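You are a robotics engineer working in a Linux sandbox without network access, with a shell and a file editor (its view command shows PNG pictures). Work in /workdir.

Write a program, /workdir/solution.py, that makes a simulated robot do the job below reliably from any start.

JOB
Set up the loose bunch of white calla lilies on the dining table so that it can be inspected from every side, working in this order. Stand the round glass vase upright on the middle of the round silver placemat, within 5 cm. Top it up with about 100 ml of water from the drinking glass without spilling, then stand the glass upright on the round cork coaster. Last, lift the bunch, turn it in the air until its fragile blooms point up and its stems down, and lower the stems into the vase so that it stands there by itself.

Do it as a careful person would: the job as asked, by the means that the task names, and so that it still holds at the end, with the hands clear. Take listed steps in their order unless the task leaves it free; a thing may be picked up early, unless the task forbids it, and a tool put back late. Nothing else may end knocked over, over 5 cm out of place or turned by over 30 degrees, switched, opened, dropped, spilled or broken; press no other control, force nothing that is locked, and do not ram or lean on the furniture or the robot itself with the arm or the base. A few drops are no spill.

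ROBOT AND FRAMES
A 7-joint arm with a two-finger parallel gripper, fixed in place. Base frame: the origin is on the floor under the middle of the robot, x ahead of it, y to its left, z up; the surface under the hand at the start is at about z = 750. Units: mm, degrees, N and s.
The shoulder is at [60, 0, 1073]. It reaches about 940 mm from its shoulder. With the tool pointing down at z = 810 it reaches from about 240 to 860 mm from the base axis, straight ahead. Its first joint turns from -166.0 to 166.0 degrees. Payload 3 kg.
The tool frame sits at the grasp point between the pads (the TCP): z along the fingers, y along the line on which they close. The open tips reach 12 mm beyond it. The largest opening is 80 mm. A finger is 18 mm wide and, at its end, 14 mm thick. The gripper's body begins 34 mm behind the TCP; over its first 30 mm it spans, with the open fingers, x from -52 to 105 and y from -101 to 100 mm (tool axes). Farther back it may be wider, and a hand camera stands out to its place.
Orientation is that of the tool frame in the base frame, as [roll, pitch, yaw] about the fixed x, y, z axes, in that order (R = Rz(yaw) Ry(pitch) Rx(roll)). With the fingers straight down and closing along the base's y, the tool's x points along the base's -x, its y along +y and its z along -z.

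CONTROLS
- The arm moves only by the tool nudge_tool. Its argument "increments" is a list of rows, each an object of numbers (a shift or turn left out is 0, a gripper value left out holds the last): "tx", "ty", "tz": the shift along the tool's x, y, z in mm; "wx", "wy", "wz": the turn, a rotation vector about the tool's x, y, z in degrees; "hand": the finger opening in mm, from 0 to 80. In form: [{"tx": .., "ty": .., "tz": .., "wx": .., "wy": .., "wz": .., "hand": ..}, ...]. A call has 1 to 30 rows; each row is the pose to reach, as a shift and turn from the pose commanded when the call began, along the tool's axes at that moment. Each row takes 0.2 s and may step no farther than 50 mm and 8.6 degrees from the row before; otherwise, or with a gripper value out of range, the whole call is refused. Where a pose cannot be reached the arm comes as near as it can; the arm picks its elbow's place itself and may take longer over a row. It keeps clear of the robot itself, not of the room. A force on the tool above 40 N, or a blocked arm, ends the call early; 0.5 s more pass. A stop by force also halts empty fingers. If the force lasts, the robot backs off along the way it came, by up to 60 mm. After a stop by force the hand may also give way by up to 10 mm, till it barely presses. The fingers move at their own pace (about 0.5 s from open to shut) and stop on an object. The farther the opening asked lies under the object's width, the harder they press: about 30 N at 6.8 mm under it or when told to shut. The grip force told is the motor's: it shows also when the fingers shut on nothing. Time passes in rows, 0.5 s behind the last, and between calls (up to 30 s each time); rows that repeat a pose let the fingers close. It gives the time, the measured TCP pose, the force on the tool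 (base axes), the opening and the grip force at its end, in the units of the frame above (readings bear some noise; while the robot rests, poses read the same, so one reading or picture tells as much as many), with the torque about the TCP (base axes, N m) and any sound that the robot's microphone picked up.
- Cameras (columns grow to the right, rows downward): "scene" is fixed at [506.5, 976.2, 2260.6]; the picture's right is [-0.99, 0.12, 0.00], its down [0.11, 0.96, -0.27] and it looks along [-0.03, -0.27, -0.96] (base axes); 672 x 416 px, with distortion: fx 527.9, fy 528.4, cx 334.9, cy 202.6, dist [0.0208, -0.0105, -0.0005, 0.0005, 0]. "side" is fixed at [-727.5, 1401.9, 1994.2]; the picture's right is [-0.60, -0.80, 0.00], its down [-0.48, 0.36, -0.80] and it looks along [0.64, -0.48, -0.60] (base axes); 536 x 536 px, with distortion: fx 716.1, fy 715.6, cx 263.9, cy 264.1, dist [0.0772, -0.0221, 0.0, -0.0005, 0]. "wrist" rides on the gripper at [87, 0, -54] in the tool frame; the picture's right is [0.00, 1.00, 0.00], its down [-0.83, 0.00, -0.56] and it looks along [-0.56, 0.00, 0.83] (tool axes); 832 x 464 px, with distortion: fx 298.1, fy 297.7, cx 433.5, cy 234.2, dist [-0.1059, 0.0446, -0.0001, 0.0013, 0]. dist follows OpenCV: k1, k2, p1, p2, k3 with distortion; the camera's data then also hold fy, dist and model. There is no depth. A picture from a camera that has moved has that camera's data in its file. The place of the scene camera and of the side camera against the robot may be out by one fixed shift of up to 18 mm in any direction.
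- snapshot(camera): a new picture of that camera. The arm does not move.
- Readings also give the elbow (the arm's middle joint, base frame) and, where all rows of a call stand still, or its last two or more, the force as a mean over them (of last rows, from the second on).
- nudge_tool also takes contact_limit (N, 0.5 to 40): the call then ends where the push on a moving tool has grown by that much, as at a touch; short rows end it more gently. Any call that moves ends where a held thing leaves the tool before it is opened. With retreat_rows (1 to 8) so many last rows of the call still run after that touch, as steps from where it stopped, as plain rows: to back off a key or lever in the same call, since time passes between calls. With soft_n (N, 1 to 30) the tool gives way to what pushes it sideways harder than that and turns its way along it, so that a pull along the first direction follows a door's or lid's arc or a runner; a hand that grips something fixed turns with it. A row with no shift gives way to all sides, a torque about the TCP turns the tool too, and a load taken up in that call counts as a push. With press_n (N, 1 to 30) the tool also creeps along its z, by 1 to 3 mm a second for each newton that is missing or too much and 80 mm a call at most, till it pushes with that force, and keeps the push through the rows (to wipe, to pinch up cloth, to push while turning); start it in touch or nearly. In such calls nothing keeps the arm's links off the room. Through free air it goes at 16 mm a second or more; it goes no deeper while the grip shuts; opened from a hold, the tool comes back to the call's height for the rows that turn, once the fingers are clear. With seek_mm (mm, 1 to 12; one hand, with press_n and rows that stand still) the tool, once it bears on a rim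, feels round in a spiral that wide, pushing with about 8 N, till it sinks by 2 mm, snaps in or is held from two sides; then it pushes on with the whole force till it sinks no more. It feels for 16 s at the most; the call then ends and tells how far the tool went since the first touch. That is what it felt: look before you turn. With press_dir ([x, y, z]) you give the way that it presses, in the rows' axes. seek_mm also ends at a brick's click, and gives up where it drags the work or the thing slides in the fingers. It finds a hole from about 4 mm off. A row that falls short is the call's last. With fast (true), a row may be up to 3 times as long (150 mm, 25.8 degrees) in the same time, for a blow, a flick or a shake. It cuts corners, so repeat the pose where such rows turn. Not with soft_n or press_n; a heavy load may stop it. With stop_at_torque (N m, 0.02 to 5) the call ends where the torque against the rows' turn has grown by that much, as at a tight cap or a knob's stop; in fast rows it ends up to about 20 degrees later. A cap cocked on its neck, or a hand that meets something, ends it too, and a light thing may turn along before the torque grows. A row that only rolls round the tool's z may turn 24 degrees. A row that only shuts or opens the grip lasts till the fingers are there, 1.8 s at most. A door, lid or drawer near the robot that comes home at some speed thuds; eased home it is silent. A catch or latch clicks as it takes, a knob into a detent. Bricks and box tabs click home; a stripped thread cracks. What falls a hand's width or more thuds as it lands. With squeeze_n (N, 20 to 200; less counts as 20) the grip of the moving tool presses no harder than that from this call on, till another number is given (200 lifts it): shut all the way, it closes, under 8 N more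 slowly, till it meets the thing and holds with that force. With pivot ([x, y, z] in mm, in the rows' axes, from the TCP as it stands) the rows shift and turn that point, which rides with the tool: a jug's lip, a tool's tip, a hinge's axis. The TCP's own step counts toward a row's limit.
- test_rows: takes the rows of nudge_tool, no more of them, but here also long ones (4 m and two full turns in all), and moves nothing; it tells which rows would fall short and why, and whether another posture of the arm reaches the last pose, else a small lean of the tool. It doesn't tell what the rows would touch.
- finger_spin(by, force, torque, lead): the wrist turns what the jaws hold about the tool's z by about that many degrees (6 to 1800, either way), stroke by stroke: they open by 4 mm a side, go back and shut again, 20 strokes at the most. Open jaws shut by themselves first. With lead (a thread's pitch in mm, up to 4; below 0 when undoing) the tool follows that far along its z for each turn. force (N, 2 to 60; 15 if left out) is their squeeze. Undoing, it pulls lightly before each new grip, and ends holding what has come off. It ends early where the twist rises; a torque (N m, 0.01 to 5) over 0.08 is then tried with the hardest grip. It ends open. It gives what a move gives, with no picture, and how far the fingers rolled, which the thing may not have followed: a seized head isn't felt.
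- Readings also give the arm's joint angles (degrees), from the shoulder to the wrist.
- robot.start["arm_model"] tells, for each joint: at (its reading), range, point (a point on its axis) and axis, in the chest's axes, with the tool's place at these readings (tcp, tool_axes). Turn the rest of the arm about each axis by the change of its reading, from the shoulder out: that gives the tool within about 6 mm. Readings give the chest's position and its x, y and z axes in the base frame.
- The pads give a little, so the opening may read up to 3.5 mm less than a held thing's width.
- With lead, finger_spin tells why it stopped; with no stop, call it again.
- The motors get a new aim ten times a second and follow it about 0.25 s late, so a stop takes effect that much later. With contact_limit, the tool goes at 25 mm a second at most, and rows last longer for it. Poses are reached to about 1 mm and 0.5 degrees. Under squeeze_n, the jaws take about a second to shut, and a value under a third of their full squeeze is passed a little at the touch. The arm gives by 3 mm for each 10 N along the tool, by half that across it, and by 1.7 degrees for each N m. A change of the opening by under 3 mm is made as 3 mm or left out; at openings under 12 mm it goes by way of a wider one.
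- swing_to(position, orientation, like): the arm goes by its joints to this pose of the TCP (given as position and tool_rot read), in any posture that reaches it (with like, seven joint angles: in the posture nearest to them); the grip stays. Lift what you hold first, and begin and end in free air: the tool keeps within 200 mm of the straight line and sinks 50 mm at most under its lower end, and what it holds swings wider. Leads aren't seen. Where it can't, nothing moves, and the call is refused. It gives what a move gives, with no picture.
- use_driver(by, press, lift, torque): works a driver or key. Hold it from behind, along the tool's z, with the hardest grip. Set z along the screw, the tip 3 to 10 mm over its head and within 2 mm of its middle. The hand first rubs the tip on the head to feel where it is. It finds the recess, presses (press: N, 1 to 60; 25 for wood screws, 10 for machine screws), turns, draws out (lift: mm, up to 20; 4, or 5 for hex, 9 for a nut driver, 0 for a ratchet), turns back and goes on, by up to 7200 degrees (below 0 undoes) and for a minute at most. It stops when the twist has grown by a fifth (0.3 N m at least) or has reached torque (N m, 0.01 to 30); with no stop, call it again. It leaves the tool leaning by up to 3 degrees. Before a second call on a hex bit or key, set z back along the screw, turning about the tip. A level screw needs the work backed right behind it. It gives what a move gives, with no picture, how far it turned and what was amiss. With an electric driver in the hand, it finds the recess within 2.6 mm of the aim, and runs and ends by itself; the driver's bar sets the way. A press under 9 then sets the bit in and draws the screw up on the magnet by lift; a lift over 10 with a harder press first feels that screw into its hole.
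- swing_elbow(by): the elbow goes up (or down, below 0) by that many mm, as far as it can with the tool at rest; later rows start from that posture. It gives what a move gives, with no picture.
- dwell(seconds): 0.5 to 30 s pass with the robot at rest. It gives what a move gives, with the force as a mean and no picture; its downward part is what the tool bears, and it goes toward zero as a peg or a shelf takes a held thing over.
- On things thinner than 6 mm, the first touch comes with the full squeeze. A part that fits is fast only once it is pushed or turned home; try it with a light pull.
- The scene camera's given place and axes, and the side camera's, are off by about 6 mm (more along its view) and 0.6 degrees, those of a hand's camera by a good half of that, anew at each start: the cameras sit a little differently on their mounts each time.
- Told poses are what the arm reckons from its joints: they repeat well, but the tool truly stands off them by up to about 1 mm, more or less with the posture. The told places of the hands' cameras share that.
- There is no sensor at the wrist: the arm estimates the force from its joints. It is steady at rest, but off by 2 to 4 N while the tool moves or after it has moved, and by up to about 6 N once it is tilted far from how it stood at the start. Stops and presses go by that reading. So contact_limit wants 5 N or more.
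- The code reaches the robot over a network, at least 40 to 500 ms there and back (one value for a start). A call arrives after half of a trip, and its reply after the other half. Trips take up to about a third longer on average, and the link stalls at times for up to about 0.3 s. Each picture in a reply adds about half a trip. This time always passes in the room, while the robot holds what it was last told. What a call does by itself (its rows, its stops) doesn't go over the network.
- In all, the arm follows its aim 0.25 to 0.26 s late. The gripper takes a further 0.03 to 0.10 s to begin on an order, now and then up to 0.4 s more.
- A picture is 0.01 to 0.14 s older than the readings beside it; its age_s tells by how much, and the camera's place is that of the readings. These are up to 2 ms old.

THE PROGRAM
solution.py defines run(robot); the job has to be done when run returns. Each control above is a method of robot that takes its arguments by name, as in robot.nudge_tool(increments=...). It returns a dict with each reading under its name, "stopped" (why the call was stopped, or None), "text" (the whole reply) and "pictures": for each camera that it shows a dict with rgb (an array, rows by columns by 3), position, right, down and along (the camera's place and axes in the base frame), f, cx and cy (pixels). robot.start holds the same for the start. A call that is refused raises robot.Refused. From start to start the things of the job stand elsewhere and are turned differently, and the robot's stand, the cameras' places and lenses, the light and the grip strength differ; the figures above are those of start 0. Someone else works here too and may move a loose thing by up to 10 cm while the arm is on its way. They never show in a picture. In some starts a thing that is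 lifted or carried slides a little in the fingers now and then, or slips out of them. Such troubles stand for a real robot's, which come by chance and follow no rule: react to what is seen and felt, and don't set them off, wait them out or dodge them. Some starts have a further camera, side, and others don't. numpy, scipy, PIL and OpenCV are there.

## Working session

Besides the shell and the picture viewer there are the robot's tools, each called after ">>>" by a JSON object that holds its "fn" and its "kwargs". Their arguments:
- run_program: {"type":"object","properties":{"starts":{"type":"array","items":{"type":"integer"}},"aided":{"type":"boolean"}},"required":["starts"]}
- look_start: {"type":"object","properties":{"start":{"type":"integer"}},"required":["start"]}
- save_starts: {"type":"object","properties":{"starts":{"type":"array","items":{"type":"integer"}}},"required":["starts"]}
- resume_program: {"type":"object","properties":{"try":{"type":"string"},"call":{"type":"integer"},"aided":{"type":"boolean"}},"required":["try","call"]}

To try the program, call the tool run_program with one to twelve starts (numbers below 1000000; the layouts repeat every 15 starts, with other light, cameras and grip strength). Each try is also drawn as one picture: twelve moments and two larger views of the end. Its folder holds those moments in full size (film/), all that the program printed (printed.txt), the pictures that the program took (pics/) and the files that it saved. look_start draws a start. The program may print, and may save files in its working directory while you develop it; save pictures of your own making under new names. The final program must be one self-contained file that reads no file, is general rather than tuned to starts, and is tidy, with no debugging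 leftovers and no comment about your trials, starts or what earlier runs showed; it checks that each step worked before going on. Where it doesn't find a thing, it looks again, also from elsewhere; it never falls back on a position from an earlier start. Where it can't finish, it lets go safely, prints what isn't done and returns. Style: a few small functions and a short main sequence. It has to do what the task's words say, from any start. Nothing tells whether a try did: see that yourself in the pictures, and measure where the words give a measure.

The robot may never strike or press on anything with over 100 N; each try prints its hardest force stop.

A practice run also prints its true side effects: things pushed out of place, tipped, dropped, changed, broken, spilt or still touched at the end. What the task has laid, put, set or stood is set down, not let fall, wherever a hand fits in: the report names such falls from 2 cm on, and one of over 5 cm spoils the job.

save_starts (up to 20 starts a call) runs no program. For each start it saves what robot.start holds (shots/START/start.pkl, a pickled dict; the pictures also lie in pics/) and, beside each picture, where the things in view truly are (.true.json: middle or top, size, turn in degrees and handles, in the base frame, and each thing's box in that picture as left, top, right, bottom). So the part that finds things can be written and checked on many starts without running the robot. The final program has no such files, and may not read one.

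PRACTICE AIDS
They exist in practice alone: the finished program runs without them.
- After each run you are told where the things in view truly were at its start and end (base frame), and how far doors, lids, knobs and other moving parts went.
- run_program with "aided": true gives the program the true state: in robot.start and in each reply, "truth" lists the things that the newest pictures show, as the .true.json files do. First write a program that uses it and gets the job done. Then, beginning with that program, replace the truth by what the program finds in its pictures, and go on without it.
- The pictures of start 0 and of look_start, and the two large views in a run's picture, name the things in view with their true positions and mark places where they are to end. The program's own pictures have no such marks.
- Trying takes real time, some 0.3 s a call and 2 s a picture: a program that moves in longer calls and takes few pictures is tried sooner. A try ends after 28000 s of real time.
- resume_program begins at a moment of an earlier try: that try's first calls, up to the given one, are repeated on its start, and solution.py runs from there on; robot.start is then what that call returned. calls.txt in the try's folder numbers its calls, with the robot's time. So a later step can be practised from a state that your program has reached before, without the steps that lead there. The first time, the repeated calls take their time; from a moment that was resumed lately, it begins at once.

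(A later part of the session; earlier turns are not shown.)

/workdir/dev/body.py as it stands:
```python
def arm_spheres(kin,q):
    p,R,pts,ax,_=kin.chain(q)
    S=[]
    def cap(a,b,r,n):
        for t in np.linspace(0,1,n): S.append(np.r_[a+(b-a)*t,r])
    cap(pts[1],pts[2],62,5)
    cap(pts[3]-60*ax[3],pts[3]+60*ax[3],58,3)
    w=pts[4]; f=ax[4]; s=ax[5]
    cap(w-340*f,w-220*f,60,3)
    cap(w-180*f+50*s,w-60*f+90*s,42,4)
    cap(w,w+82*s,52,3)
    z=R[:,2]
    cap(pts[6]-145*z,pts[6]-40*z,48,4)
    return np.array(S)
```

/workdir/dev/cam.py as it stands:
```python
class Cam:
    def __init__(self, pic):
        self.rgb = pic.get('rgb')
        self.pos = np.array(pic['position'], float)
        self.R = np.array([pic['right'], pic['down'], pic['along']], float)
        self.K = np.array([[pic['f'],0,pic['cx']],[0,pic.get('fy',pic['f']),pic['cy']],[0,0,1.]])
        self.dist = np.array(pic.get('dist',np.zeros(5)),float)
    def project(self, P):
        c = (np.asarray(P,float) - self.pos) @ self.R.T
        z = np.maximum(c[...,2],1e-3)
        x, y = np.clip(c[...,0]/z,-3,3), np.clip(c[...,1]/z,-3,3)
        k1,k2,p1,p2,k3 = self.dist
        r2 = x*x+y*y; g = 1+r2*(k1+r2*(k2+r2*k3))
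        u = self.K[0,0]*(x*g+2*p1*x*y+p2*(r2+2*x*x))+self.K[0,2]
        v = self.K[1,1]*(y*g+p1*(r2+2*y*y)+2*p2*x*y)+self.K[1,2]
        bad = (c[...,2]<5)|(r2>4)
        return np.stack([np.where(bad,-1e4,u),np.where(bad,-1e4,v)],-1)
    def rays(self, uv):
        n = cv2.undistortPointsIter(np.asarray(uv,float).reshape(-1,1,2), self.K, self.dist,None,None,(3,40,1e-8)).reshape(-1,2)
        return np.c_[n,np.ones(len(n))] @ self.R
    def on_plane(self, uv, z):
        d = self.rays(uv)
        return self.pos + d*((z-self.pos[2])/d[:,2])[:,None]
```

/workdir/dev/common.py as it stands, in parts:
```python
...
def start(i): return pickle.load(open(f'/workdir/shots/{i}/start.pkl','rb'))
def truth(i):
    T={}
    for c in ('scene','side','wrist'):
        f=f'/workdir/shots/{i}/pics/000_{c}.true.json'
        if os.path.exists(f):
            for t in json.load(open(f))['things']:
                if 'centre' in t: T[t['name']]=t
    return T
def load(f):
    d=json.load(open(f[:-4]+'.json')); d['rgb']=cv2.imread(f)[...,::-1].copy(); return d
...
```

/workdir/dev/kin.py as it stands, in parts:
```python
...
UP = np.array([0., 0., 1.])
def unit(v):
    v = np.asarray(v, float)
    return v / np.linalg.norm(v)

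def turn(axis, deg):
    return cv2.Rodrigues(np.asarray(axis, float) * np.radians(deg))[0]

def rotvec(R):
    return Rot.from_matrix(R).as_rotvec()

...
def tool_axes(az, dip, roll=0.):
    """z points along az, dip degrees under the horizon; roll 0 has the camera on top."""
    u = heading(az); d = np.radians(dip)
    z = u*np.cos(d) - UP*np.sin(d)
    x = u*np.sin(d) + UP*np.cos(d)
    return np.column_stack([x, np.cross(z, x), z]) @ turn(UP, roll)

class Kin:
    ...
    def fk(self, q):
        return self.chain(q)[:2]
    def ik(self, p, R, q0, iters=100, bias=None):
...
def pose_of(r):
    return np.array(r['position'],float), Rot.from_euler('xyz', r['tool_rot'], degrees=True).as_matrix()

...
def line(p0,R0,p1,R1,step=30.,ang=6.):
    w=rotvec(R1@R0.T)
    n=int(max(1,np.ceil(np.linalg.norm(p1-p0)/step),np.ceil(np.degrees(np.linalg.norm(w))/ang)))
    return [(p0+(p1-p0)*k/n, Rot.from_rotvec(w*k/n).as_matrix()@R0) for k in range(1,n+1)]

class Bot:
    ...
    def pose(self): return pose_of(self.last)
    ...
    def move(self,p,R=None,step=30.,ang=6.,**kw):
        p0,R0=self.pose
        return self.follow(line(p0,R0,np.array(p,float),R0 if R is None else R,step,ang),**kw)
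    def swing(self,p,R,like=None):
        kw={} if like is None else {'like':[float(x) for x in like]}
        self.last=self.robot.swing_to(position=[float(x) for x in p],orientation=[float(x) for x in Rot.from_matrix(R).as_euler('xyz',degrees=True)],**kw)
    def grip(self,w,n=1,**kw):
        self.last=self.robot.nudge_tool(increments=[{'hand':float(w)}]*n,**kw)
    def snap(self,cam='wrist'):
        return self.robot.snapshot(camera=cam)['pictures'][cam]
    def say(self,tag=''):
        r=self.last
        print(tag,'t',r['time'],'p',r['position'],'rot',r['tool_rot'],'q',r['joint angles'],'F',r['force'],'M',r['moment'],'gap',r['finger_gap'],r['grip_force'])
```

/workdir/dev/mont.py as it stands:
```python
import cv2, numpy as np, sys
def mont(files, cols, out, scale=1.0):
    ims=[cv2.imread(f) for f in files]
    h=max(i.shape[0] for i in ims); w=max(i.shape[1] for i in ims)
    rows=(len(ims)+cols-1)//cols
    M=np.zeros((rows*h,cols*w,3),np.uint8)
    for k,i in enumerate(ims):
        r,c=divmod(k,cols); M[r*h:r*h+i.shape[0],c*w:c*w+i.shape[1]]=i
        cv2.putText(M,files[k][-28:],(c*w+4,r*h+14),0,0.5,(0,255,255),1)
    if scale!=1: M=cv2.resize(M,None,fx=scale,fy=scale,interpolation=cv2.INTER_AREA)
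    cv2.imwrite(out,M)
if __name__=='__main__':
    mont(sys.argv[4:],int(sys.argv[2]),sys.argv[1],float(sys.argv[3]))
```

View /workdir/dev/m.png

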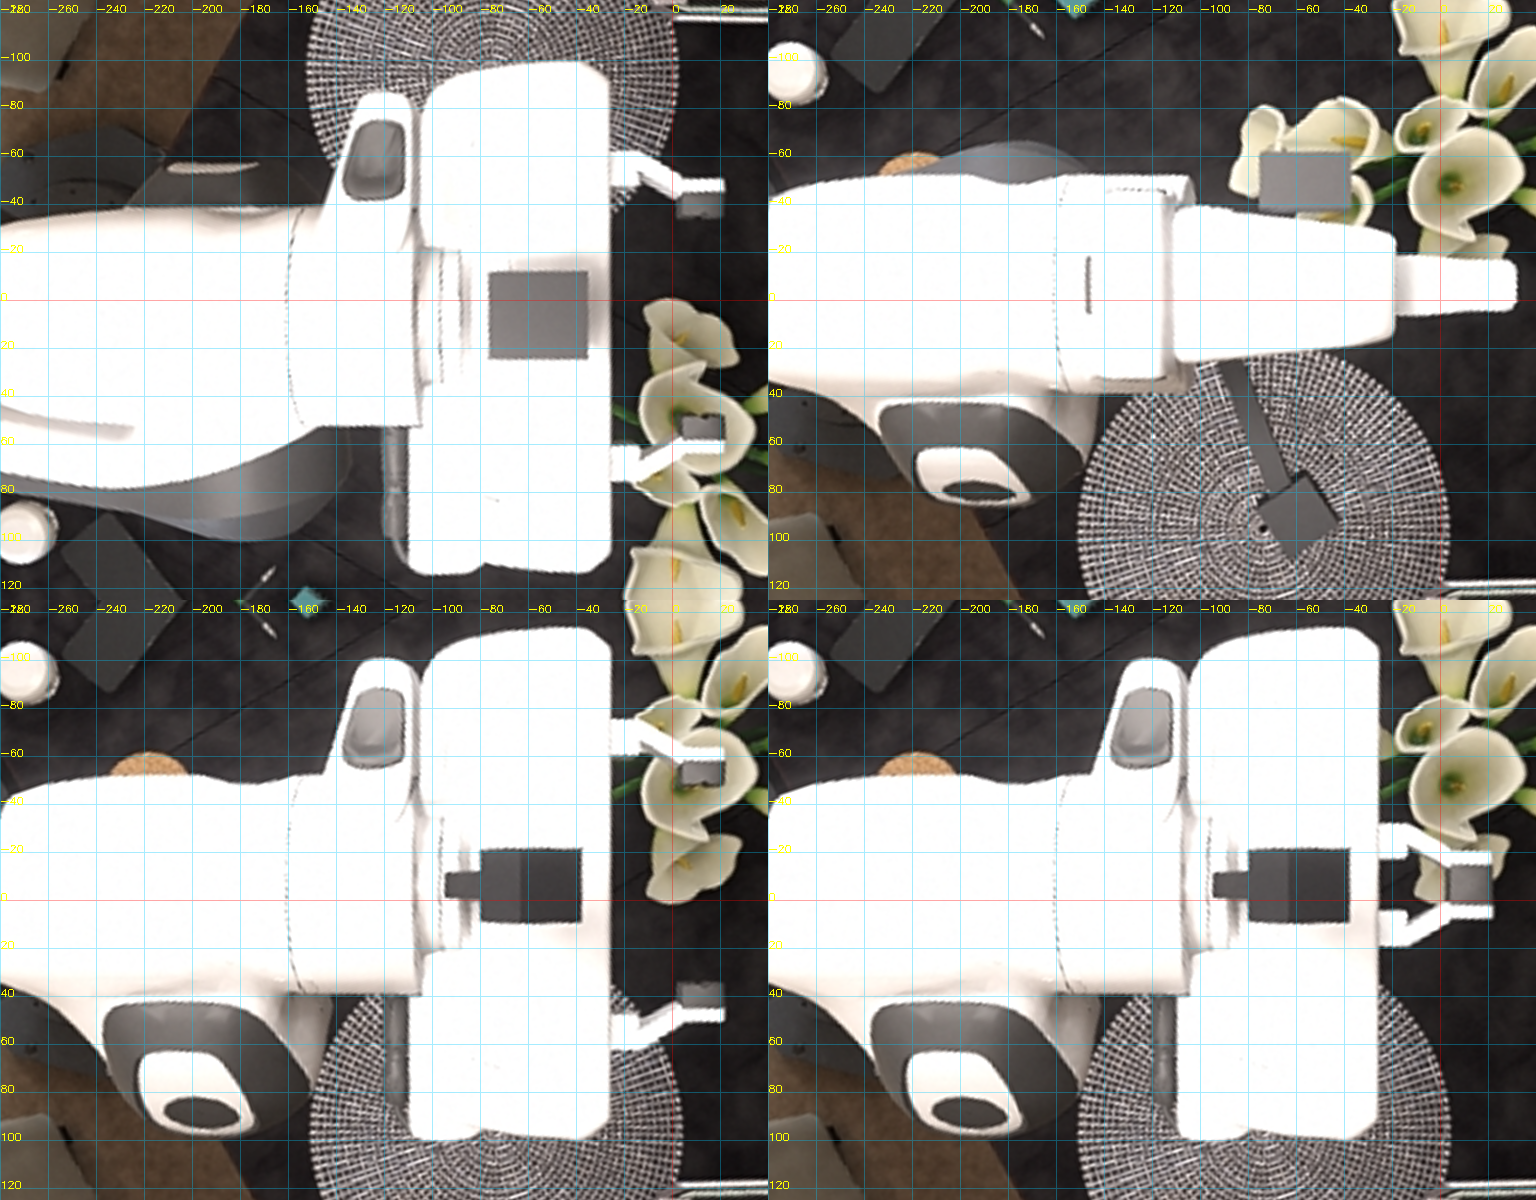

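```bash
cd /workdir; cat > dev/arm.py <<'E'
SHOULDER = np.array([60., 0., 1073.])
UPPER, FORE, WRIST = np.array([82.5, 0, 316.]), np.array([-82.5, 0, 384.]), np.array([-88., 0, 207.])
Q_LO = np.array([-164., -99, -164, 6, -164, -33, -209]); Q_HI = np.array([164., 99, 164, 174, 164, 179, 119])

def spin(k, deg):
    a = np.radians(deg); c, s = np.cos(a), np.sin(a)
    R = np.zeros(np.shape(a) + (3, 3)); i, j = (k + 1) % 3, (k + 2) % 3
    R[..., k, k], R[..., i, i], R[..., j, j], R[..., j, i], R[..., i, j] = 1, c, c, s, -s
    return R

def links(q):
    q = np.asarray(q, float); Rs = [spin(2, q[..., 0])]
    for i in range(1, 7): Rs.append(Rs[-1] @ spin(1 if i % 2 else 2, q[..., i]))
    elbow = SHOULDER + Rs[2] @ UPPER; wrist = elbow + Rs[3] @ FORE
    return Rs, elbow, wrist, wrist + Rs[5] @ WRIST

def postures(p, R, step=3., margin=2.):
    q7 = np.arange(Q_LO[6], Q_HI[6], step)
    R6 = R @ spin(2, -q7); v = p - R6 @ WRIST - SHOULDER
    a, b = np.linalg.norm(UPPER), np.linalg.norm(FORE)
    with np.errstate(invalid='ignore'):
        q4 = np.degrees(np.arccos(((v * v).sum(1) - a * a - b * b) / (2 * a * b)) + np.arctan2(UPPER[0], UPPER[2]) - np.arctan2(FORE[0], FORE[2]))
        v4 = spin(1, -q4) @ UPPER + FORE; v6 = np.einsum('nji,nj->ni', R6, v)
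        s5 = np.degrees(np.arcsin(-v6[:, 1] / v4[:, 0]))
    out = []
    for q5 in (s5, 180 - s5):
        q6 = np.degrees(np.arctan2(v4[:, 0] * np.cos(np.radians(q5)), v4[:, 2]) - np.arctan2(v6[:, 0], v6[:, 2]))
        R3 = R6 @ spin(1, -q6) @ spin(2, -q5) @ spin(1, -q4)
        for s in (1, -1):
            q1 = np.degrees(np.arctan2(s * R3[:, 1, 2], s * R3[:, 0, 2])); q2 = s * np.degrees(np.arccos(np.clip(R3[:, 2, 2], -1, 1)))
            q3 = np.degrees(np.arctan2(s * R3[:, 2, 1], -s * R3[:, 2, 0]))
            out.append(np.c_[q1, q2, q3, q4, q5, q6, q7])
    q = (np.vstack(out) - Q_LO) % 360 + Q_LO
    return q[((q > Q_LO + margin) & (q < Q_HI - margin)).all(1)]

ARM_R = np.array([62.] * 4 + [58] * 3 + [60] * 3 + [42] * 4 + [52] * 3 + [48] * 4 + [45])
def arm_balls(q):
    Rs, elbow, wrist, tcp = links(q)
    def at(o, R, pts): return o[..., None, :] + np.einsum('...ij,kj->...ki', R, np.array(pts, float))
    return np.concatenate([
        at(elbow, Rs[2], [[-82.5, 0, -z] for z in (0, 70, 140, 210)] + [[0, y, 0] for y in (-60, 0, 60)]),
        at(wrist, Rs[4], [[0, 0, -340], [0, 0, -280], [0, 0, -220], [0, 50, -180], [0, 70, -140], [0, 85, -100], [0, 90, -60], [0, 0, 0], [0, 40, 0], [0, 82, 0]]),
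        at(wrist, Rs[5], [[-88, 0, z] for z in (-45, -10, 25, 60)] + [[-45, 0, 0]])], -2)

def boxpts(x,y,z,s=6.):
    ax=[np.linspace(a,b,max(2,int(np.ceil((b-a)/s))+1)) for a,b in (x,y,z)]
    P=np.stack(np.meshgrid(*ax,indexing='ij'),-1); m=np.ones(P.shape[:3],bool); m[1:-1,1:-1,1:-1]=False
    return P[m]
def hand_cloud(s=8.):
    B=boxpts((-1*17,17),(-101,101),(-100,-34),s); B[:,0]*=1+(-34-B[:,2])/66*10/17
    cam=boxpts((-13,13),(-13,13),(-13,13),s)@turn([0,1,0],-34).T+[94,0,-69]
    stalk=np.vstack([boxpts((-5,5),(-5,5),(-5,5),10)+np.array([25,0,-96])*(1-t)+np.array([84,0,-74])*t for t in np.linspace(0,1,7)])
    a=np.radians(np.arange(0,360,15)); cyl=np.vstack([np.c_[46*np.cos(a),46*np.sin(a),a*0+z] for z in (-110,-125,-140,-160)])
    return np.vstack([B,boxpts((-52,-22),(-17,17),(-82,-46),s),cam,stalk,cyl,boxpts((-32,32),(-95,-45),(-145,-112),14),boxpts((-8,8),(45,105),(-128,-105),14)])
def finger_cloud(w,s=4.):
    F=np.vstack([boxpts((-9,9),(0,14),(-7,12),s),boxpts((-10,10),(9,22),(-20,-7),s*1.5),boxpts((-10,10),(13,26),(-34,-20),s*1.5)])+[0,w/2,0]
    return np.vstack([F,F*[1,-1,1]])
E
echo "exec(open('/workdir/dev/arm.py').read())" >> dev/common.py
cat > dev/t.py <<'E'
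exec(open('dev/common.py').read())
for i in (0,4,9):
    s=start(i); q=s['joint angles']; Rs,e,w,t=links(q); p,R=pose_of(s); print(t-p,np.degrees(rotvec(Rs[6]@R.T)),e-s['elbow'])
    Q=postures(p,R); print(len(Q),Q[np.abs(Q-q).max(1).argmin()].round(1),np.abs(links(Q)[3]-p).max())
k=Kin(start(0)); q=np.array([35.1, -15.5, 2.8, 112.4, 0.7, 83.1, 37.8])
for p,R in (([100,450,1200],tool_axes(90,90,180)),([100,500,1150],tool_axes(90,30,180))):
    for a,b in line(*k.fk(q),np.array(p,float),R): q=k.ik(a,b,q)
    print(q.round(1))
E
python3 dev/t.py
cat > dev/g1.py <<'E'
exec(open('dev/common.py').read())
from scipy import ndimage as ndi
d=np.load('dev/bunch.npz'); occ,gr,gx,gy,gz=[d[k] for k in ('occ','gr','gx','gy','gz')]
lab,n=ndi.label(occ,np.ones((3,3,3)))
pad=40; O=np.pad(occ,pad); org=np.array([gx[0],gy[0],0])-pad*2.5
D=(ndi.distance_transform_edt(~O)-ndi.distance_transform_edt(O)*0.8)*2.5-1
white=np.pad(occ&(gr<0.3)&(gz>110),pad); DW=ndi.distance_transform_edt(~white)*2.5-1
def dist(P,F=D):
    I=np.clip(np.rint((P-org)/2.5).astype(int),0,np.array(F.shape)-1); return F[I[...,0],I[...,1],I[...,2]]
def vase_d(P,drop=0):
    h=P[...,2]+7+drop; r=np.hypot(P[...,0],P[...,1])
    s=np.abs(np.hypot(r,h-55)-74)-1.5; top=(h-55)>np.hypot(r,h-55)*(52/74)
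    return np.where(top,np.hypot(r-50.5,h-106.5)-3,s)
STEM={'A':[(30,-10,90),(40,-15,100),(50,-20,110),(62,-27,120),(72,-32,126)],'B':[(47,2,110),(57,2,120),(68,3,130),(80,3,140),(87,3,150),(97,4,160)],
 'C':[(35,30,110),(41,37,120),(49,44,130),(55,53,140),(58,62,150)],'D':[(-8,37,100),(-12,43,110),(-16,48,120),(-18,53,130),(-21,59,140),(-25,68,150),(-30,77,160)],
 'E':[(-35,22,100),(-40,24,110),(-48,26,120),(-55,28,130),(-70,33,140)]}
H=hand_cloud(9)
if __name__=='__main__':
  res=[]
  F=finger_cloud(34,5)
  for name,pts in STEM.items():
    pts=np.array(pts,float)
    for k in range(1,len(pts)-1):
        t=unit(pts[k+1]-pts[k-1]); e1=unit(np.cross(t,UP)); 
        for a in range(0,360,10):
            y=turn(t,a)@e1
            for bb in range(0,360,10):
                z=turn(y,bb)@t; R=np.column_stack([np.cross(y,z),y,z])
                for off in (0,6):
                    p=pts[k]-z*off
                    P=H@R.T+p
                    c=min(dist(P).min(),P[:,2].min()-3)
                    if c<2: continue
                    cf=dist(F@R.T+p).min()
                    if cf<2: continue
                    cv=min(vase_d(P).min(),vase_d(F@R.T+p).min())
                    res.append((name,k,a,bb,off,c,cf,cv,p,R))
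  pickle.dump(res,open('dev/gr.pkl','wb'))
  for name in STEM:
    L=sorted([r for r in res if r[0]==name],key=lambda r:-min(r[5],r[6]+3,r[7]+3)); print(name,len(L))
    for r in L[:10]:
        z=r[9][:,2]; print('  ',r[1:5],np.round(r[5:8]),r[8].round(),'from az %.0f dip %.0f'%(np.degrees(np.arctan2(-z[1],-z[0])),np.degrees(np.arcsin(-z[2]))),'x',r[9][:,0].round(2))
E
time python3 dev/g1.py
```

```text
[ 0.29181154 -0.05280834 -0.31422834] [-0.03200009 -0.01876694 -0.10034255] [ 0.0325658   0.35963503 -0.41775071]
66 [ 31.8 -14.9   6.  126.4   1.7  68.5  37. ] 3.979039320256561e-13
[ 0.33718438  0.11545409 -0.02308207] [ 0.07184045 -0.03439037  0.00841479] [-0.11809631  0.2119073   0.3431546 ]
46 [ 73.1 -32.1  14.3 145.    8.2  66.7  82. ] 4.547473508864641e-13
[ 0.6399866   0.12798134 -0.75804306] [-0.12143704  0.07769514 -0.05727291] [ 0.24768848  0.20736629 -0.28192911]
39 [ 72.3 -13.   33.7 118.6   7.5  72.5 103. ] 3.410605131648481e-13
[ 63.3 -20.9  18.2 120.5   6.5  79.5 -10.8]
[116.2 -25.1 -20.4 155.9  40.2 -16.9 -42.6]
A 0
B 0
C 68
   (2, 210, 250, 6) [11.  7. 13.] [ 50.  49. 128.] from az 79 dip -21 x [0.45 0.25 0.86]
   (2, 190, 250, 6) [13.  6. 13.] [ 52.  49. 127.] from az 59 dip -26 x [0.34 0.3  0.89]
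   (2, 200, 250, 6) [14.  6. 13.] [ 51.  49. 128.] from az 69 dip -24 x [0.39 0.27 0.88]
   (2, 200, 250, 0) [12.  6.  8.] [ 49.  44. 130.] from az 69 dip -24 x [0.39 0.27 0.88]
   (3, 160, 250, 6) [19.  6. 30.] [ 59.  57. 138.] from az 43 dip -23 x [0.09 0.45 0.89]
   (3, 170, 250, 0) [15.  6. 22.] [ 55.  53. 140.] from az 53 dip -25 x [0.14 0.41 0.9 ]
   (2, 180, 250, 6) [11.  5. 14.] [ 53.  48. 127.] from az 49 dip -27 x [0.3  0.34 0.89]
   (3, 150, 250, 6) [13.  5. 30.] [ 60.  56. 138.] from az 34 dip -20 x [0.05 0.49 0.87]
   (3, 160, 260, 6) [ 9.  5. 17.] [ 59.  56. 137.] from az 40 dip -32 x [0.21 0.55 0.81]
   (3, 330, 110, 6) [ 8.  5. 23.] [ 60.  56. 138.] from az 34 dip -20 x [-0.05 -0.49 -0.87]
D 68
   (4, 160, 260, 6) [16.  8. 11.] [-21.  64. 137.] from az 93 dip -27 x [-0.27  0.43  0.86]
   (5, 170, 250, 6) [12.  7. 28.] [-27.  73. 148.] from az 106 dip -25 x [-0.25  0.36  0.9 ]
   (5, 170, 260, 0) [19.  7. 11.] [-25.  68. 150.] from az 105 dip -34 x [-0.29  0.5   0.82]
   (5, 180, 260, 0) [16.  7. 11.] [-25.  68. 150.] from az 117 dip -35 x [-0.26  0.52  0.82]
   (5, 350, 110, 6) [12.  7.  9.] [-27.  73. 148.] from az 106 dip -25 x [ 0.25 -0.36 -0.9 ]
   (5, 0, 110, 6) [12.  6.  7.] [-27.  73. 147.] from az 117 dip -25 x [ 0.19 -0.38 -0.9 ]
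   (5, 160, 250, 6) [14.  6. 29.] [-26.  74. 148.] from az 96 dip -23 x [-0.3   0.34  0.89]
   (5, 160, 260, 0) [15.  6. 12.] [-25.  68. 150.] from az 93 dip -32 x [-0.31  0.5   0.81]
   (5, 160, 260, 6) [19.  6. 16.] [-25.  73. 147.] from az 93 dip -32 x [-0.31  0.5   0.81]
   (5, 170, 260, 6) [15.  6. 15.] [-26.  73. 147.] from az 105 dip -34 x [-0.29  0.5   0.82]
E 2
   (3, 320, 110, 6) [4. 4. 6.] [-58.  33. 128.] from az 123 dip -19 x [ 0.58  0.05 -0.81]
   (3, 140, 260, 6) [8. 4. 1.] [-57.  33. 127.] from az 117 dip -27 x [-0.66  0.09  0.75]
real	0m8.887s
user	0m7.830s
sys	0m1.179s
```

```bash
cd /workdir; cat > dev/g2.py <<'E'
__name__='x'
exec(open('dev/g1.py').read())
F=finger_cloud(80,5)
print('az   | per h (55 65 75 85 95): best clearance (dip,roll)')
for az in list(range(-180,180,15)):
    out=[]
    for h in (55,65,75,85,95):
        best=None
        for dip in (-5,0,5,10,15,20,30):
            for roll in (-30,-20,-10,0,10,20,30,180):
                R=tool_axes(az+180,dip,roll)
                for lat in (-8,0,8):
                    p=np.array([0,0,h])-R[:,2]*6+R[:,1]*lat
                    P=H@R.T+p
                    c=min(dist(P).min(),P[:,2].min(),dist(F@R.T+p).min()+4,p[2]-250*R[2,2]-50)
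                    if best is None or c-abs(roll)*0.03>best[0]: best=(c-abs(roll)*0.03,c,dip,roll)
        out.append('%3.0f (%3d,%3d)'%best[1:])
    print('%4d | '%az+'  '.join(out))
E
time python3 dev/g2.py
```

```text
az   | per h (55 65 75 85 95): best clearance (dip,roll)
-180 |   4 (  5, 20)    1 (  0, 20)    1 ( -5,  0)   -3 ( -5, 20)   -4 ( -5,-10)
-165 |   3 (  0,  0)    3 (  0, 10)    2 ( -5,  0)   -1 ( -5, 10)   -3 ( -5, 10)
-150 |   3 (  0,  0)    3 (  0,  0)    3 ( -5,  0)    3 ( -5,-10)    0 ( -5,  0)
-135 |   3 (  5,-10)    6 (  0,-10)    2 (  0,-10)    0 (  0,-10)   -3 ( -5,-20)
-120 |   1 ( 10,-20)   -2 (  5,-30)   -4 (  0, 30)   -4 ( -5, 30)   -5 ( -5,-30)
-105 |   3 (  5, 20)    1 (  0, 20)   -1 ( -5, 20)   -4 ( -5, 20)   -4 ( -5, 20)
 -90 |   6 ( 10, 10)    9 (  0, 10)    7 (  0, 10)    2 (  0, 10)   -1 ( -5, 10)
 -75 |   8 (  5,  0)   10 (  0,  0)    9 (  0,  0)    6 ( -5,  0)   -0 ( -5,  0)
 -60 |   6 (  5,  0)    9 (  0,-10)    4 ( -5,-10)    2 ( -5,  0)   -4 ( -5,  0)
 -45 |   7 ( 10,-10)    5 (  0,-20)    0 ( -5,-20)   -4 ( -5,-10)   -6 ( -5,-10)
 -30 |   1 ( 10,-20)    1 (  0,-20)   -3 ( -5,-20)   -6 ( -5,-20)   -7 ( -5,-20)
 -15 |  -2 ( 10,-30)   -3 (  5,-30)   -4 ( -5,-20)   -5 ( -5, 30)   -7 ( -5,-30)
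   0 |  -3 (  0, 10)   -3 (  0, 20)   -3 ( -5, 20)   -5 ( -5, 20)   -7 (  0,  0)
  15 |  -3 (  0,  0)   -4 (  5,-10)   -3 (  0,  0)   -4 ( -5,  0)   -7 (  0,  0)
  30 |  -3 (  0,  0)   -4 (  5,-20)   -3 (  0,  0)   -4 ( -5,  0)   -5 ( -5,  0)
  45 |   5 ( 10, 20)    0 (  0, 20)   -3 ( -5,-10)   -4 ( -5,-20)   -5 ( -5,-10)
  60 |   4 (  5, 10)    6 (  0, 20)    2 ( -5, 10)   -4 ( -5, 10)   -5 ( -5, 10)
  75 |   5 (  5, 10)    8 (  0,  0)    3 (  0,  0)    1 ( -5,  0)   -4 ( -5,  0)
  90 |   5 (  5,-10)    6 (  0,  0)    4 ( -5,-10)    1 ( -5,  0)   -5 ( -5,  0)
 105 |   5 (  5,-20)    4 (  0,-10)    2 ( -5,-10)   -3 ( -5,-20)   -5 ( 10,  0)
 120 |   3 (  5, 10)    5 (  0, 10)    3 ( -5, 10)   -3 ( -5,-20)   -5 (  0, 10)
 135 |   2 (  0,  0)    3 (  0,  0)    2 ( -5,  0)   -4 ( -5,  0)   -4 ( -5,  0)
 150 |   2 (  5,-10)    2 (  0,-10)    1 ( -5,-10)   -3 ( -5,-10)   -5 ( -5,  0)
 165 |   1 (  5, 20)   -1 (  0, 20)    0 ( -5, 10)   -3 ( -5, 10)   -5 ( -5,  0)
real	0m6.216s
user	0m5.217s
sys	0m1.160s
```

```bash
cd /workdir; cat >> dev/arm.py <<'E'

def track(q, path):
    """Joint angles along a path of poses (batched), and how far each pose is missed."""
    q = np.array(q, float); Q, E = [], []
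    for p, R in path:
        for k in range(4):
            Rs, elbow, wrist, tcp = links(q)
            D = R @ np.swapaxes(Rs[6], -1, -2)
            e = np.concatenate([(p - tcp) / 300, 0.5 * np.stack([D[..., 2, 1] - D[..., 1, 2], D[..., 0, 2] - D[..., 2, 0], D[..., 1, 0] - D[..., 0, 1]], -1)], -1)
            if k == 3: break
            ax = np.stack([Rs[i][..., 1 if i % 2 else 2] for i in range(7)], -2)
            arm = tcp[..., None, :] - np.stack([SHOULDER + 0 * tcp] * 3 + [elbow, wrist, wrist, tcp], -2)
            Jt = np.concatenate([np.cross(ax, arm) / 300, ax], -1)
            dq = np.degrees(Jt @ np.linalg.solve(np.swapaxes(Jt, -1, -2) @ Jt + 3e-4 * np.eye(6), e[..., None]))[..., 0]
            q = np.clip(q + dq / np.maximum(1, np.abs(dq).max(-1, keepdims=True) / 12), Q_LO, Q_HI)
        Q.append(q); E.append(np.linalg.norm(e, axis=-1) * 300)
    return np.stack(Q, -2), np.stack(E, -1)
E
cat > dev/xp.py <<'E'
def T(b,name):
    for t in b.last['truth']:
        if t['name']==name and 'centre' in t: return t
def tell(b,tag,names=('calla lily bunch',)):
    s=''
    for n in names:
        t=T(b,n); s+=' | %s yaw %s tilt %s z %s'%(t['centre'],t['yaw'],t['tilt'],t['foot_top_z']) if t else ' | -'
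    r=b.last; print(tag,np.round(r['position']).tolist(),'gap',r['finger_gap'],r['grip_force'],'F',r['force'],s)
def cone_d(P,c):
    r=np.hypot(P[...,0]-c[0],P[...,1]-c[1]); h=P[...,2]-750
    return np.hypot(np.maximum(r-215,0),np.maximum(np.maximum(h-310,135-h),0))
def cyl_d(P,c,R,top):
    return np.hypot(np.maximum(np.hypot(P[...,0]-c[0],P[...,1]-c[1])-R,0),np.maximum(P[...,2]-top,0))
def path_of(way,step=40,ang=7):
    out=[way[0]]
    for a,c in zip(way,way[1:]): out+=line(*a,*c,step,ang)
    return out
def enter(b,way,obst,step=40):
    """way: from the goal outward. Swing to its last pose in a fitting posture and come down to way[1]."""
    Q0=postures(*way[0],step=2)
    Q,E=track(Q0,path_of(way))
    B=arm_balls(Q); d=np.minimum(B[...,2]-750,obst(B))-ARM_R
    lim=np.minimum(Q-Q_LO,Q_HI-Q).min((1,2))
    sc=np.minimum(d.min((1,2)),50)+np.minimum(lim,25)-0.1*np.abs(Q[:,-1]-b.q).max(1)-1000*(E.max(1)>3)
    for k in np.argsort(-sc)[:12]:
        try: b.swing(*way[-1],Q[k,-1])
        except b.robot.Refused as e: print('refused',Q[k,-1].round()); continue
        print('posture',Q[k,0].round(),'clear',d[k].min().round(),'lim',lim[k].round(),'E',E[k].max().round(1),'dq',np.abs(b.q-Q[k,-1]).max().round(1))
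        for w in way[-2:0:-1]: b.move(*w,step=step)
        return True
E
cat > dev/e5.py <<'E'
def run(robot):
    b=Bot(robot)
    t=T(b,'calla lily bunch'); yaw=t['yaw']; c=np.r_[t['centre'][:2],750]+turn(UP,yaw)@[13,-1,0]
    v=np.array(T(b,'glass vase')['centre'])
    R=tool_axes(yaw-75+180,0,0); z=R[:,2]; p=c+UP*68-z*4
    b.move(np.r_[b.pose[0][:2],1200]); 
    enter(b,[(p,R),(p-z*170,R),(p-z*220,R),(p-z*220+UP*300,R)],lambda B:np.minimum(cone_d(B,c),cyl_d(B,v,76,860)))
    b.snap()
    for s in (100,60,40,25,12,0):
        b.move(p-z*s,R,step=10); tell(b,s)
    b.snap(); b.snap('side')
    for w in (60,50,46,42,0):
        b.grip(w,3); tell(b,'grip %d'%w)
    b.move(p+UP*30,R,step=5); tell(b,'lift'); b.snap()
    b.move(p+UP*110,R,step=10); tell(b,'lift'); b.say()
    for k in range(4):
        b.move(p+UP*(110+5*(k%2)),R); b.say()
    b.snap('side')
E
cat dev/kin.py dev/arm.py dev/xp.py dev/e5.py > solution.py
```

```text
(no output)
```

>>> {"fn": "run_program", "kwargs": {"starts": [12], "aided": true}}

```text
start 12: the program ran to its end; ended at 32 s after 26 calls; force stops 0; side effects: lilies is still touched; picture: runs/006_start12/film.png
truly, at the start (base frame, mm): glass vase middle [750.0, 160.0, 805.0], turned 0.0 degrees; round placemat middle [766.0, 466.0, 751.0], turned 0.0 degrees; drinking glass middle [944.0, -27.0, 805.0], turned 171.0 degrees; cork coaster middle [828.0, -59.0, 753.0], turned -165.0 degrees; calla lily bunch middle [408.0, 249.0, 903.0], turned 0.0 degrees; glass vase top [750.0, 160.0, 757.0], turned 0.0 degrees; microphone head middle [320.0, -350.0, 892.0], turned to 0.0 degrees (shut 0.0, open 60.0); clicker next button middle [330.0, -200.0, 768.0], slid to -0.0 (shut 0.0, open 2.0); clicker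 back button middle [306.0, -200.0, 768.0], slid to -0.0 (shut 0.0, open 2.0); USB stick middle [400.0, -200.0, 754.0], turned 0.0 degrees; slide clicker middle [300.0, -200.0, 759.0], turned 0.0 degrees; notebook middle [570.0, -190.0, 756.0], turned -80.0 degrees; desk microphone middle [320.0, -350.0, 813.0], turned 0.0 degrees; microphone mute button middle [286.0, -370.0, 767.0], slid to -0.0 (shut 0.0, open 2.0)
truly, at the end (base frame, mm): glass vase middle [750.0, 160.0, 805.0], turned 0.0 degrees; round placemat middle [766.0, 466.0, 751.0], turned 0.0 degrees; drinking glass middle [944.0, -27.0, 805.0], turned 171.0 degrees; cork coaster middle [828.0, -59.0, 753.0], turned -165.0 degrees; calla lily bunch middle [408.0, 230.0, 1018.0], turned 1.0 degrees; glass vase top [750.0, 160.0, 757.0], turned 0.0 degrees; laptop lid middle [495.0, 671.0, 872.0], turned to 101.5 degrees (shut 0.0, open 105.0)
truly, parts that move: microphone head turns from 0 (shut) to 60 (open) degrees: 0 at the start, 0 to 0 on the way, 0 at the end; clicker next button slides from 0 (shut) to 2 (open) mm: -0 at the start, -0 to -0 on the way, -0 at the end; clicker back button slides from 0 (shut) to 2 (open) mm: -0 at the start, -0 to -0 on the way, -0 at the end; microphone mute button slides from 0 (shut) to 2 (open) mm: -0 at the start, -0 to -0 on the way, -0 at the end; laptop lid turns from 0 (shut) to 105 (open) degrees: 101.5 at the start, 101.5 to 101.5 on the way, 101.5 at the end
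-z*220+UP*300,R)],lambda B:np.minimum(cone_d(B,c),cyl_d(B,v,76,860)))
posture [-12.  40.  17. 133.  75.  82.  11.] clear -52.0 lim 41.0 E 0.0 dq 3.4
100 [448.0, 148.0, 818.0] gap 80.0 0.1 F [0.1, -1.8, 0.2]  | [408.0, 249.0, 903.0] yaw 0.0 tilt 0 z [747.0, 1058.0]
60 [438.0, 186.0, 817.0] gap 80.0 0.0 F [0.2, -3.4, 1.5]  | [408.0, 249.0, 903.0] yaw 0.0 tilt 0 z [747.0, 1058.0]
40 [432.0, 205.0, 818.0] gap 80.0 0.1 F [-1.8, -4.5, 0.5]  | [408.0, 249.0, 903.0] yaw 0.0 tilt 0 z [747.0, 1058.0]
25 [429.0, 220.0, 818.0] gap 80.0 0.1 F [-1.8, -3.1, 1.8]  | [408.0, 249.0, 903.0] yaw 0.0 tilt 0 z [747.0, 1058.0]
12 [425.0, 232.0, 818.0] gap 80.0 0.0 F [-1.6, -2.5, 2.3]  | [408.0, 249.0, 903.0] yaw 0.0 tilt 0 z [747.0, 1058.0]
0 [422.0, 244.0, 818.0] gap 80.0 0.1 F [-0.3, -1.3, 2.0]  | [408.0, 249.0, 903.0] yaw 0.0 tilt 0 z [747.0, 1058.0]
grip 60 [422.0, 244.0, 818.0] gap 60.0 0.0 F [-0.3, -1.4, 2.0]  | [408.0, 249.0, 903.0] yaw 0.0 tilt 0 z [747.0, 1058.0]
grip 50 [422.0, 244.0, 818.0] gap 52.4 17.3 F [-0.4, -1.3, 2.5]  | [407.0, 248.0, 903.0] yaw 0.0 tilt 0 z [747.0, 1059.0]
grip 46 [422.0, 244.0, 818.0] gap 52.0 22.5 F [-0.4, -1.6, 2.6]  | [407.0, 248.0, 903.0] yaw 0.0 tilt 0 z [747.0, 1059.0]
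grip 42 [422.0, 244.0, 818.0] gap 52.0 21.6 F [-0.4, -1.6, 2.6]  | [407.0, 248.0, 903.0] yaw 0.0 tilt 0 z [747.0, 1059.0]
grip 0 [422.0, 244.0, 818.0] gap 52.0 22.1 F [-0.5, -1.6, 2.6]  | [407.0, 248.0, 903.0] yaw 0.0 tilt 0 z [747.0, 1059.0]
lift [422.0, 245.0, 848.0] gap 50.1 22.5 F [-1.5, -1.0, -3.5]  | [406.0, 230.0, 933.0] yaw 0.0 tilt 14 z [745.0, 1121.0]
lift [422.0, 244.0, 928.0] gap 50.1 22.5 F [-0.2, 1.3, -0.3]  | [407.0, 230.0, 1013.0] yaw 0.0 tilt 14 z [827.0, 1199.0]
 t 28.1 p [421.9, 244.2, 927.8] rot [-79.7, -90.0, 4.6] q [-14.4, 20.2, 19.8, 141.4, 77.7, 87.3, 20.4] F [-0.2, 1.3, -0.3] M [0.08, -0.22, 0.02] gap 50.1 22.5
 t 29.1 p [421.9, 244.1, 928.2] rot [77.1, -90.0, -152.2] q [-14.4, 20.1, 19.8, 141.4, 77.8, 87.3, 20.5] F [-0.5, 1.4, -1.0] M [0.14, -0.2, -0.02] gap 50.1 22.5
 t 30.1 p [421.9, 244.1, 933.0] rot [13.9, -90.0, -89.1] q [-14.5, 19.3, 19.9, 141.7, 77.9, 87.6, 20.9] F [-1.5, 0.3, -3.1] M [0.11, -0.17, -0.12] gap 50.1 22.4
 t 31.0 p [422.1, 244.2, 928.5] rot [107.9, -90.0, 177.0] q [-14.4, 20.1, 19.8, 141.4, 77.8, 87.4, 20.5] F [-0.7, 0.4, -1.2] M [-0.09, -0.17, -0.18] gap 50.1 21.9
 t 31.9 p [422.3, 244.2, 932.6] rot [163.3, -90.0, 122.1] q [-14.4, 19.7, 19.8, 141.3, 77.4, 87.9, 21.0] F [-0.2, -1.4, -2.6] M [0.12, -0.04, -0.27] gap 50.1 22.5
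```

```bash
cd /workdir; d=$(ls -d runs/* | tail -1); head -20 $d/printed.txt | cut -c1-220
```

```text
solution.py:216: UserWarning: Gimbal lock detected. Setting third angle to zero since it is not possible to uniquely determine all angles.
  enter(b,[(p,R),(p-z*170,R),(p-z*220,R),(p-z*220+UP*300,R)],lambda B:np.minimum(cone_d(B,c),cyl_d(B,v,76,860)))
posture [-12.  40.  17. 133.  75.  82.  11.] clear -52.0 lim 41.0 E 0.0 dq 3.4
100 [448.0, 148.0, 818.0] gap 80.0 0.1 F [0.1, -1.8, 0.2]  | [408.0, 249.0, 903.0] yaw 0.0 tilt 0 z [747.0, 1058.0]
60 [438.0, 186.0, 817.0] gap 80.0 0.0 F [0.2, -3.4, 1.5]  | [408.0, 249.0, 903.0] yaw 0.0 tilt 0 z [747.0, 1058.0]
40 [432.0, 205.0, 818.0] gap 80.0 0.1 F [-1.8, -4.5, 0.5]  | [408.0, 249.0, 903.0] yaw 0.0 tilt 0 z [747.0, 1058.0]
25 [429.0, 220.0, 818.0] gap 80.0 0.1 F [-1.8, -3.1, 1.8]  | [408.0, 249.0, 903.0] yaw 0.0 tilt 0 z [747.0, 1058.0]
12 [425.0, 232.0, 818.0] gap 80.0 0.0 F [-1.6, -2.5, 2.3]  | [408.0, 249.0, 903.0] yaw 0.0 tilt 0 z [747.0, 1058.0]
0 [422.0, 244.0, 818.0] gap 80.0 0.1 F [-0.3, -1.3, 2.0]  | [408.0, 249.0, 903.0] yaw 0.0 tilt 0 z [747.0, 1058.0]
grip 60 [422.0, 244.0, 818.0] gap 60.0 0.0 F [-0.3, -1.4, 2.0]  | [408.0, 249.0, 903.0] yaw 0.0 tilt 0 z [747.0, 1058.0]
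grip 50 [422.0, 244.0, 818.0] gap 52.4 17.3 F [-0.4, -1.3, 2.5]  | [407.0, 248.0, 903.0] yaw 0.0 tilt 0 z [747.0, 1059.0]
grip 46 [422.0, 244.0, 818.0] gap 52.0 22.5 F [-0.4, -1.6, 2.6]  | [407.0, 248.0, 903.0] yaw 0.0 tilt 0 z [747.0, 1059.0]
grip 42 [422.0, 244.0, 818.0] gap 52.0 21.6 F [-0.4, -1.6, 2.6]  | [407.0, 248.0, 903.0] yaw 0.0 tilt 0 z [747.0, 1059.0]
grip 0 [422.0, 244.0, 818.0] gap 52.0 22.1 F [-0.5, -1.6, 2.6]  | [407.0, 248.0, 903.0] yaw 0.0 tilt 0 z [747.0, 1059.0]
lift [422.0, 245.0, 848.0] gap 50.1 22.5 F [-1.5, -1.0, -3.5]  | [406.0, 230.0, 933.0] yaw 0.0 tilt 14 z [745.0, 1121.0]
lift [422.0, 244.0, 928.0] gap 50.1 22.5 F [-0.2, 1.3, -0.3]  | [407.0, 230.0, 1013.0] yaw 0.0 tilt 14 z [827.0, 1199.0]
 t 28.1 p [421.9, 244.2, 927.8] rot [-79.7, -90.0, 4.6] q [-14.4, 20.2, 19.8, 141.4, 77.7, 87.3, 20.4] F [-0.2, 1.3, -0.3] M [0.08, -0.22, 0.02] gap 50.1 22.5
 t 29.1 p [421.9, 244.1, 928.2] rot [77.1, -90.0, -152.2] q [-14.4, 20.1, 19.8, 141.4, 77.8, 87.3, 20.5] F [-0.5, 1.4, -1.0] M [0.14, -0.2, -0.02] gap 50.1 22.5
 t 30.1 p [421.9, 244.1, 933.0] rot [13.9, -90.0, -89.1] q [-14.5, 19.3, 19.9, 141.7, 77.9, 87.6, 20.9] F [-1.5, 0.3, -3.1] M [0.11, -0.17, -0.12] gap 50.1 22.4
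 t 31.0 p [422.1, 244.2, 928.5] rot [107.9, -90.0, 177.0] q [-14.4, 20.1, 19.8, 141.4, 77.8, 87.4, 20.5] F [-0.7, 0.4, -1.2] M [-0.09, -0.17, -0.18] gap 50.1 21.9
```

```bash
cd /workdir; d=runs/006_start12; ls $d/pics $d/film | grep png | tr '\n' ' '; python3 dev/mont.py dev/m.png 3 0.7 $(ls $d/pics/*wrist.png | tail -3) $(ls $d/pics/*side.png | tail -2) $(ls $d/film/*png | tail -1)
```

```text
00_0s.png 01_6s.png 02_6s.png 03_11s.png 04_11s.png 05_16s.png 06_16s.png 07_22s.png 08_22s.png 09_28s.png 10_28s.png 11_32s.png 000_scene.png 000_side.png 000_wrist.png 006_wrist.png 014_wrist.png 015_side.png 024_wrist.png 031_side.png 
```

View /workdir/dev/m.png

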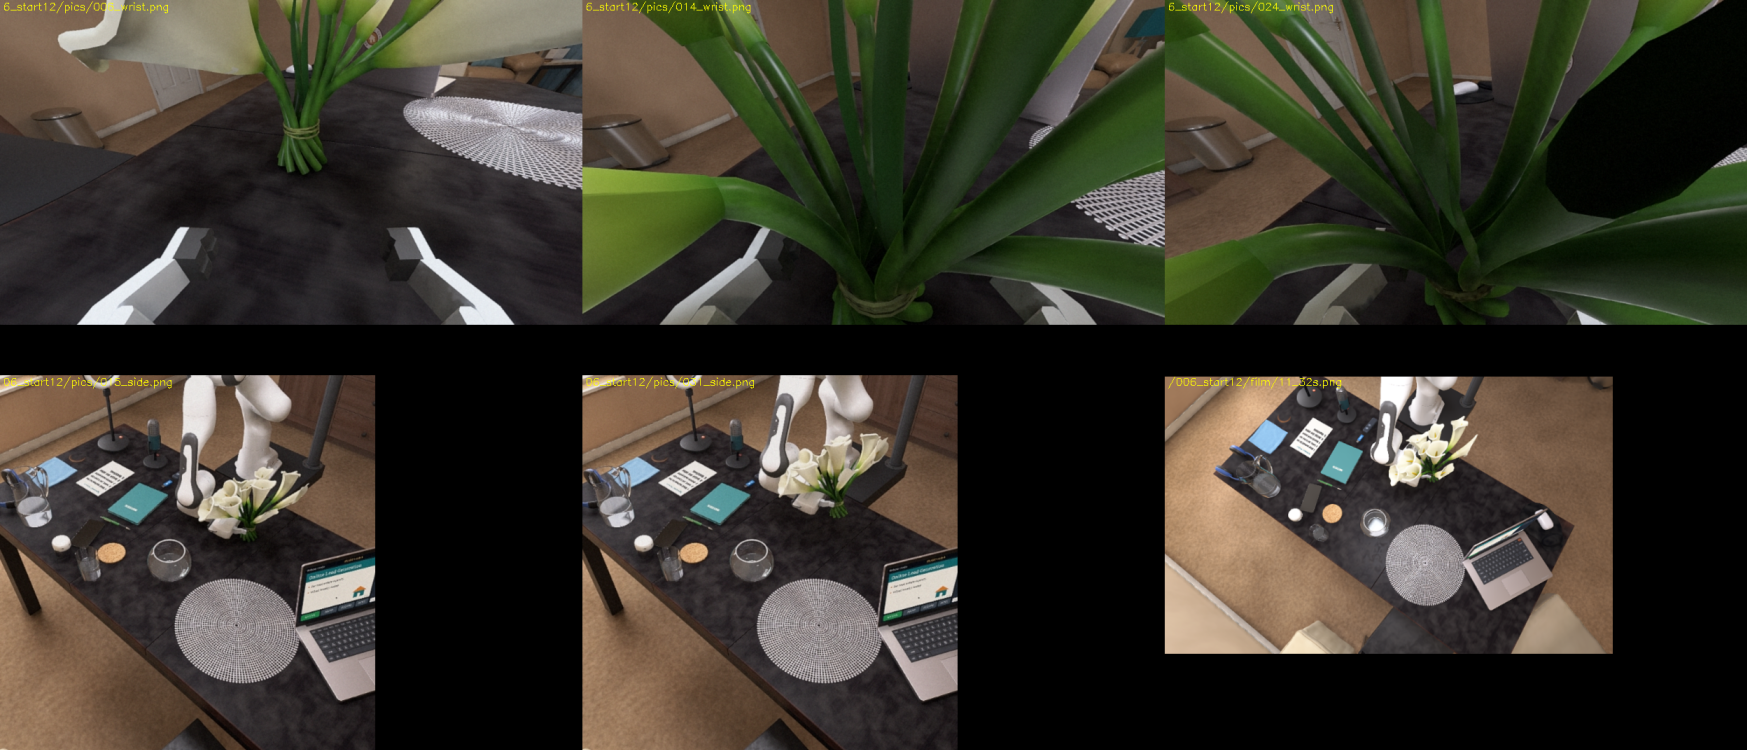

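```bash
cd /workdir; cat > dev/g3.py <<'E'
__name__='x'
exec(open('dev/g1.py').read())
rng=np.random.default_rng(0)
F=finger_cloud(80,6); H=hand_cloud(10)
def hand_c(x):
    az,dip,roll,h,s,lat=x
    R=tool_axes(az+180,dip,roll); p=np.array([0,0,h])-R[:,2]*s+R[:,1]*lat
    P=H@R.T+p
    return min(dist(P).min(),P[:,2].min()+2,dist(F@R.T+p).min()+4),p,R
def arm_c(p,R,c,yaw):
    Y=turn(UP,yaw); Q=postures(c+Y@p,Y@R,step=3)
    if not len(Q): return -50,None
    B=(arm_balls(Q)-c)@Y
    d=(np.minimum(dist(B)+np.maximum(0,np.hypot(B[...,0],B[...,1])-300),B[...,2])-ARM_R).min(1)
    return d.max(),Q[d.argmax()]
lo=np.array([-90,-10,-45,40,0,-12]); hi=np.array([70,35,45,90,14,12])
for i in (1,0,6,2,14,5):
    t=truth(i)['calla lily bunch']; yaw=t['yaw']; c=np.r_[t['centre'][:2],750]+turn(UP,yaw)@[13,-1,0]
    def f(x):
        hc,p,R=hand_c(x)
        if hc<-4: return hc-60,hc,None,None
        ac,q=arm_c(p,R,c,yaw); return min(hc,ac),hc,ac,q
    X=rng.uniform(lo,hi,(6000,6)); sc=np.array([f(x)[0] for x in X]); out=[]
    for k in np.argsort(-sc)[:8]:
        x,s=X[k],sc[k]
        for it in range(400):
            y=np.clip(x+rng.normal(size=6)*[3,2,3,3,2,2]*(1 if it<200 else .4),lo,hi); sy=f(y)[0]
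            if sy>=s: x,s=y,sy
        out.append((s,x))
    print('start',i,np.hypot(*(c-SHOULDER)[:2]).round())
    for s,x in sorted(out,key=lambda a:-a[0])[:3]:
        r=f(x); print('   ',x.round(),'hand %.0f arm %s'%(r[1],r[2] and round(r[2])),r[3] if r[3] is None else r[3].round())
E
time python3 dev/g3.py
```

```text
start 1 925.0
    [37.  2. -9. 66.  6.  1.] hand -4 arm -50 None
    [ 63.  13. -22.  42.   0.   4.] hand -4 arm -50 None
    [49. -2. 21. 60.  4. -8.] hand -0 arm -50 None
start 0 895.0
    [-66.  -6.  -7.  87.  14.  11.] hand 7 arm 8 [  73.   86.   10.   39. -128.   66.  -56.]
    [ 1. -4. 22. 74. 14.  1.] hand 3 arm 5 [ 41.  88.  51.  49. 103.  33.  37.]
    [-26.   5. -27.  59.  12.   7.] hand 2 arm 3 [ 37.  97.  69.  49. 157.  25. -80.]
start 6 878.0
    [-71.   1.  -3.  76.  14.   7.] hand 11 arm 11 [ 88.  88. -21.  35. -83.  60. -59.]
    [-70.  -2.  -4.  80.  14.   8.] hand 10 arm 10 [ 90.  87. -24.  38. -85.  60. -56.]
    [-66.  -4.  -9.  77.  14.   8.] hand 10 arm 10 [100.  91. -50.  45. -64.  49. -56.]
start 2 862.0
    [-72.   2.  -3.  74.  14.   5.] hand 12 arm 12 [ 95.  87. -26.  39. -75.  62. -59.]
    [-66.  -0.   1.  73.  13.  -6.] hand 9 arm 9 [ 98.  87. -34.  41. -74.  56. -50.]
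    [-65.  -1.   1.  67.  14.  -4.] hand 8 arm 8 [ 95.  85. -24.  44. -87.  59. -47.]
start 14 850.0
    [-71.  -0.  -3.  78.  14.   6.] hand 12 arm 13 [ 98.  83. -19.  43. -83.  68. -56.]
    [-69.  -2.  -7.  76.  14.   7.] hand 12 arm 11 [101.  83. -26.  47. -80.  65. -56.]
    [-73.   3.  -7.  66.  13.  10.] hand 11 arm 11 [100.  84. -25.  43. -73.  65. -62.]
start 5 808.0
    [-71.  -1.  -2.  69.  14.   3.] hand 15 arm 15 [ 25.  83. -52.  70. -60.  48. -44.]
    [-74.  -1.  -0.  69.  14.   3.] hand 14 arm 16 [-159.  -81.  135.   66.  -63.   54.  -44.]
    [-72.   1.  -3.  64.  14.   4.] hand 14 arm 18 [ 19.  77. -41.  69. -71.  53. -44.]
real	0m21.942s
user	0m20.649s
sys	0m1.227s
```

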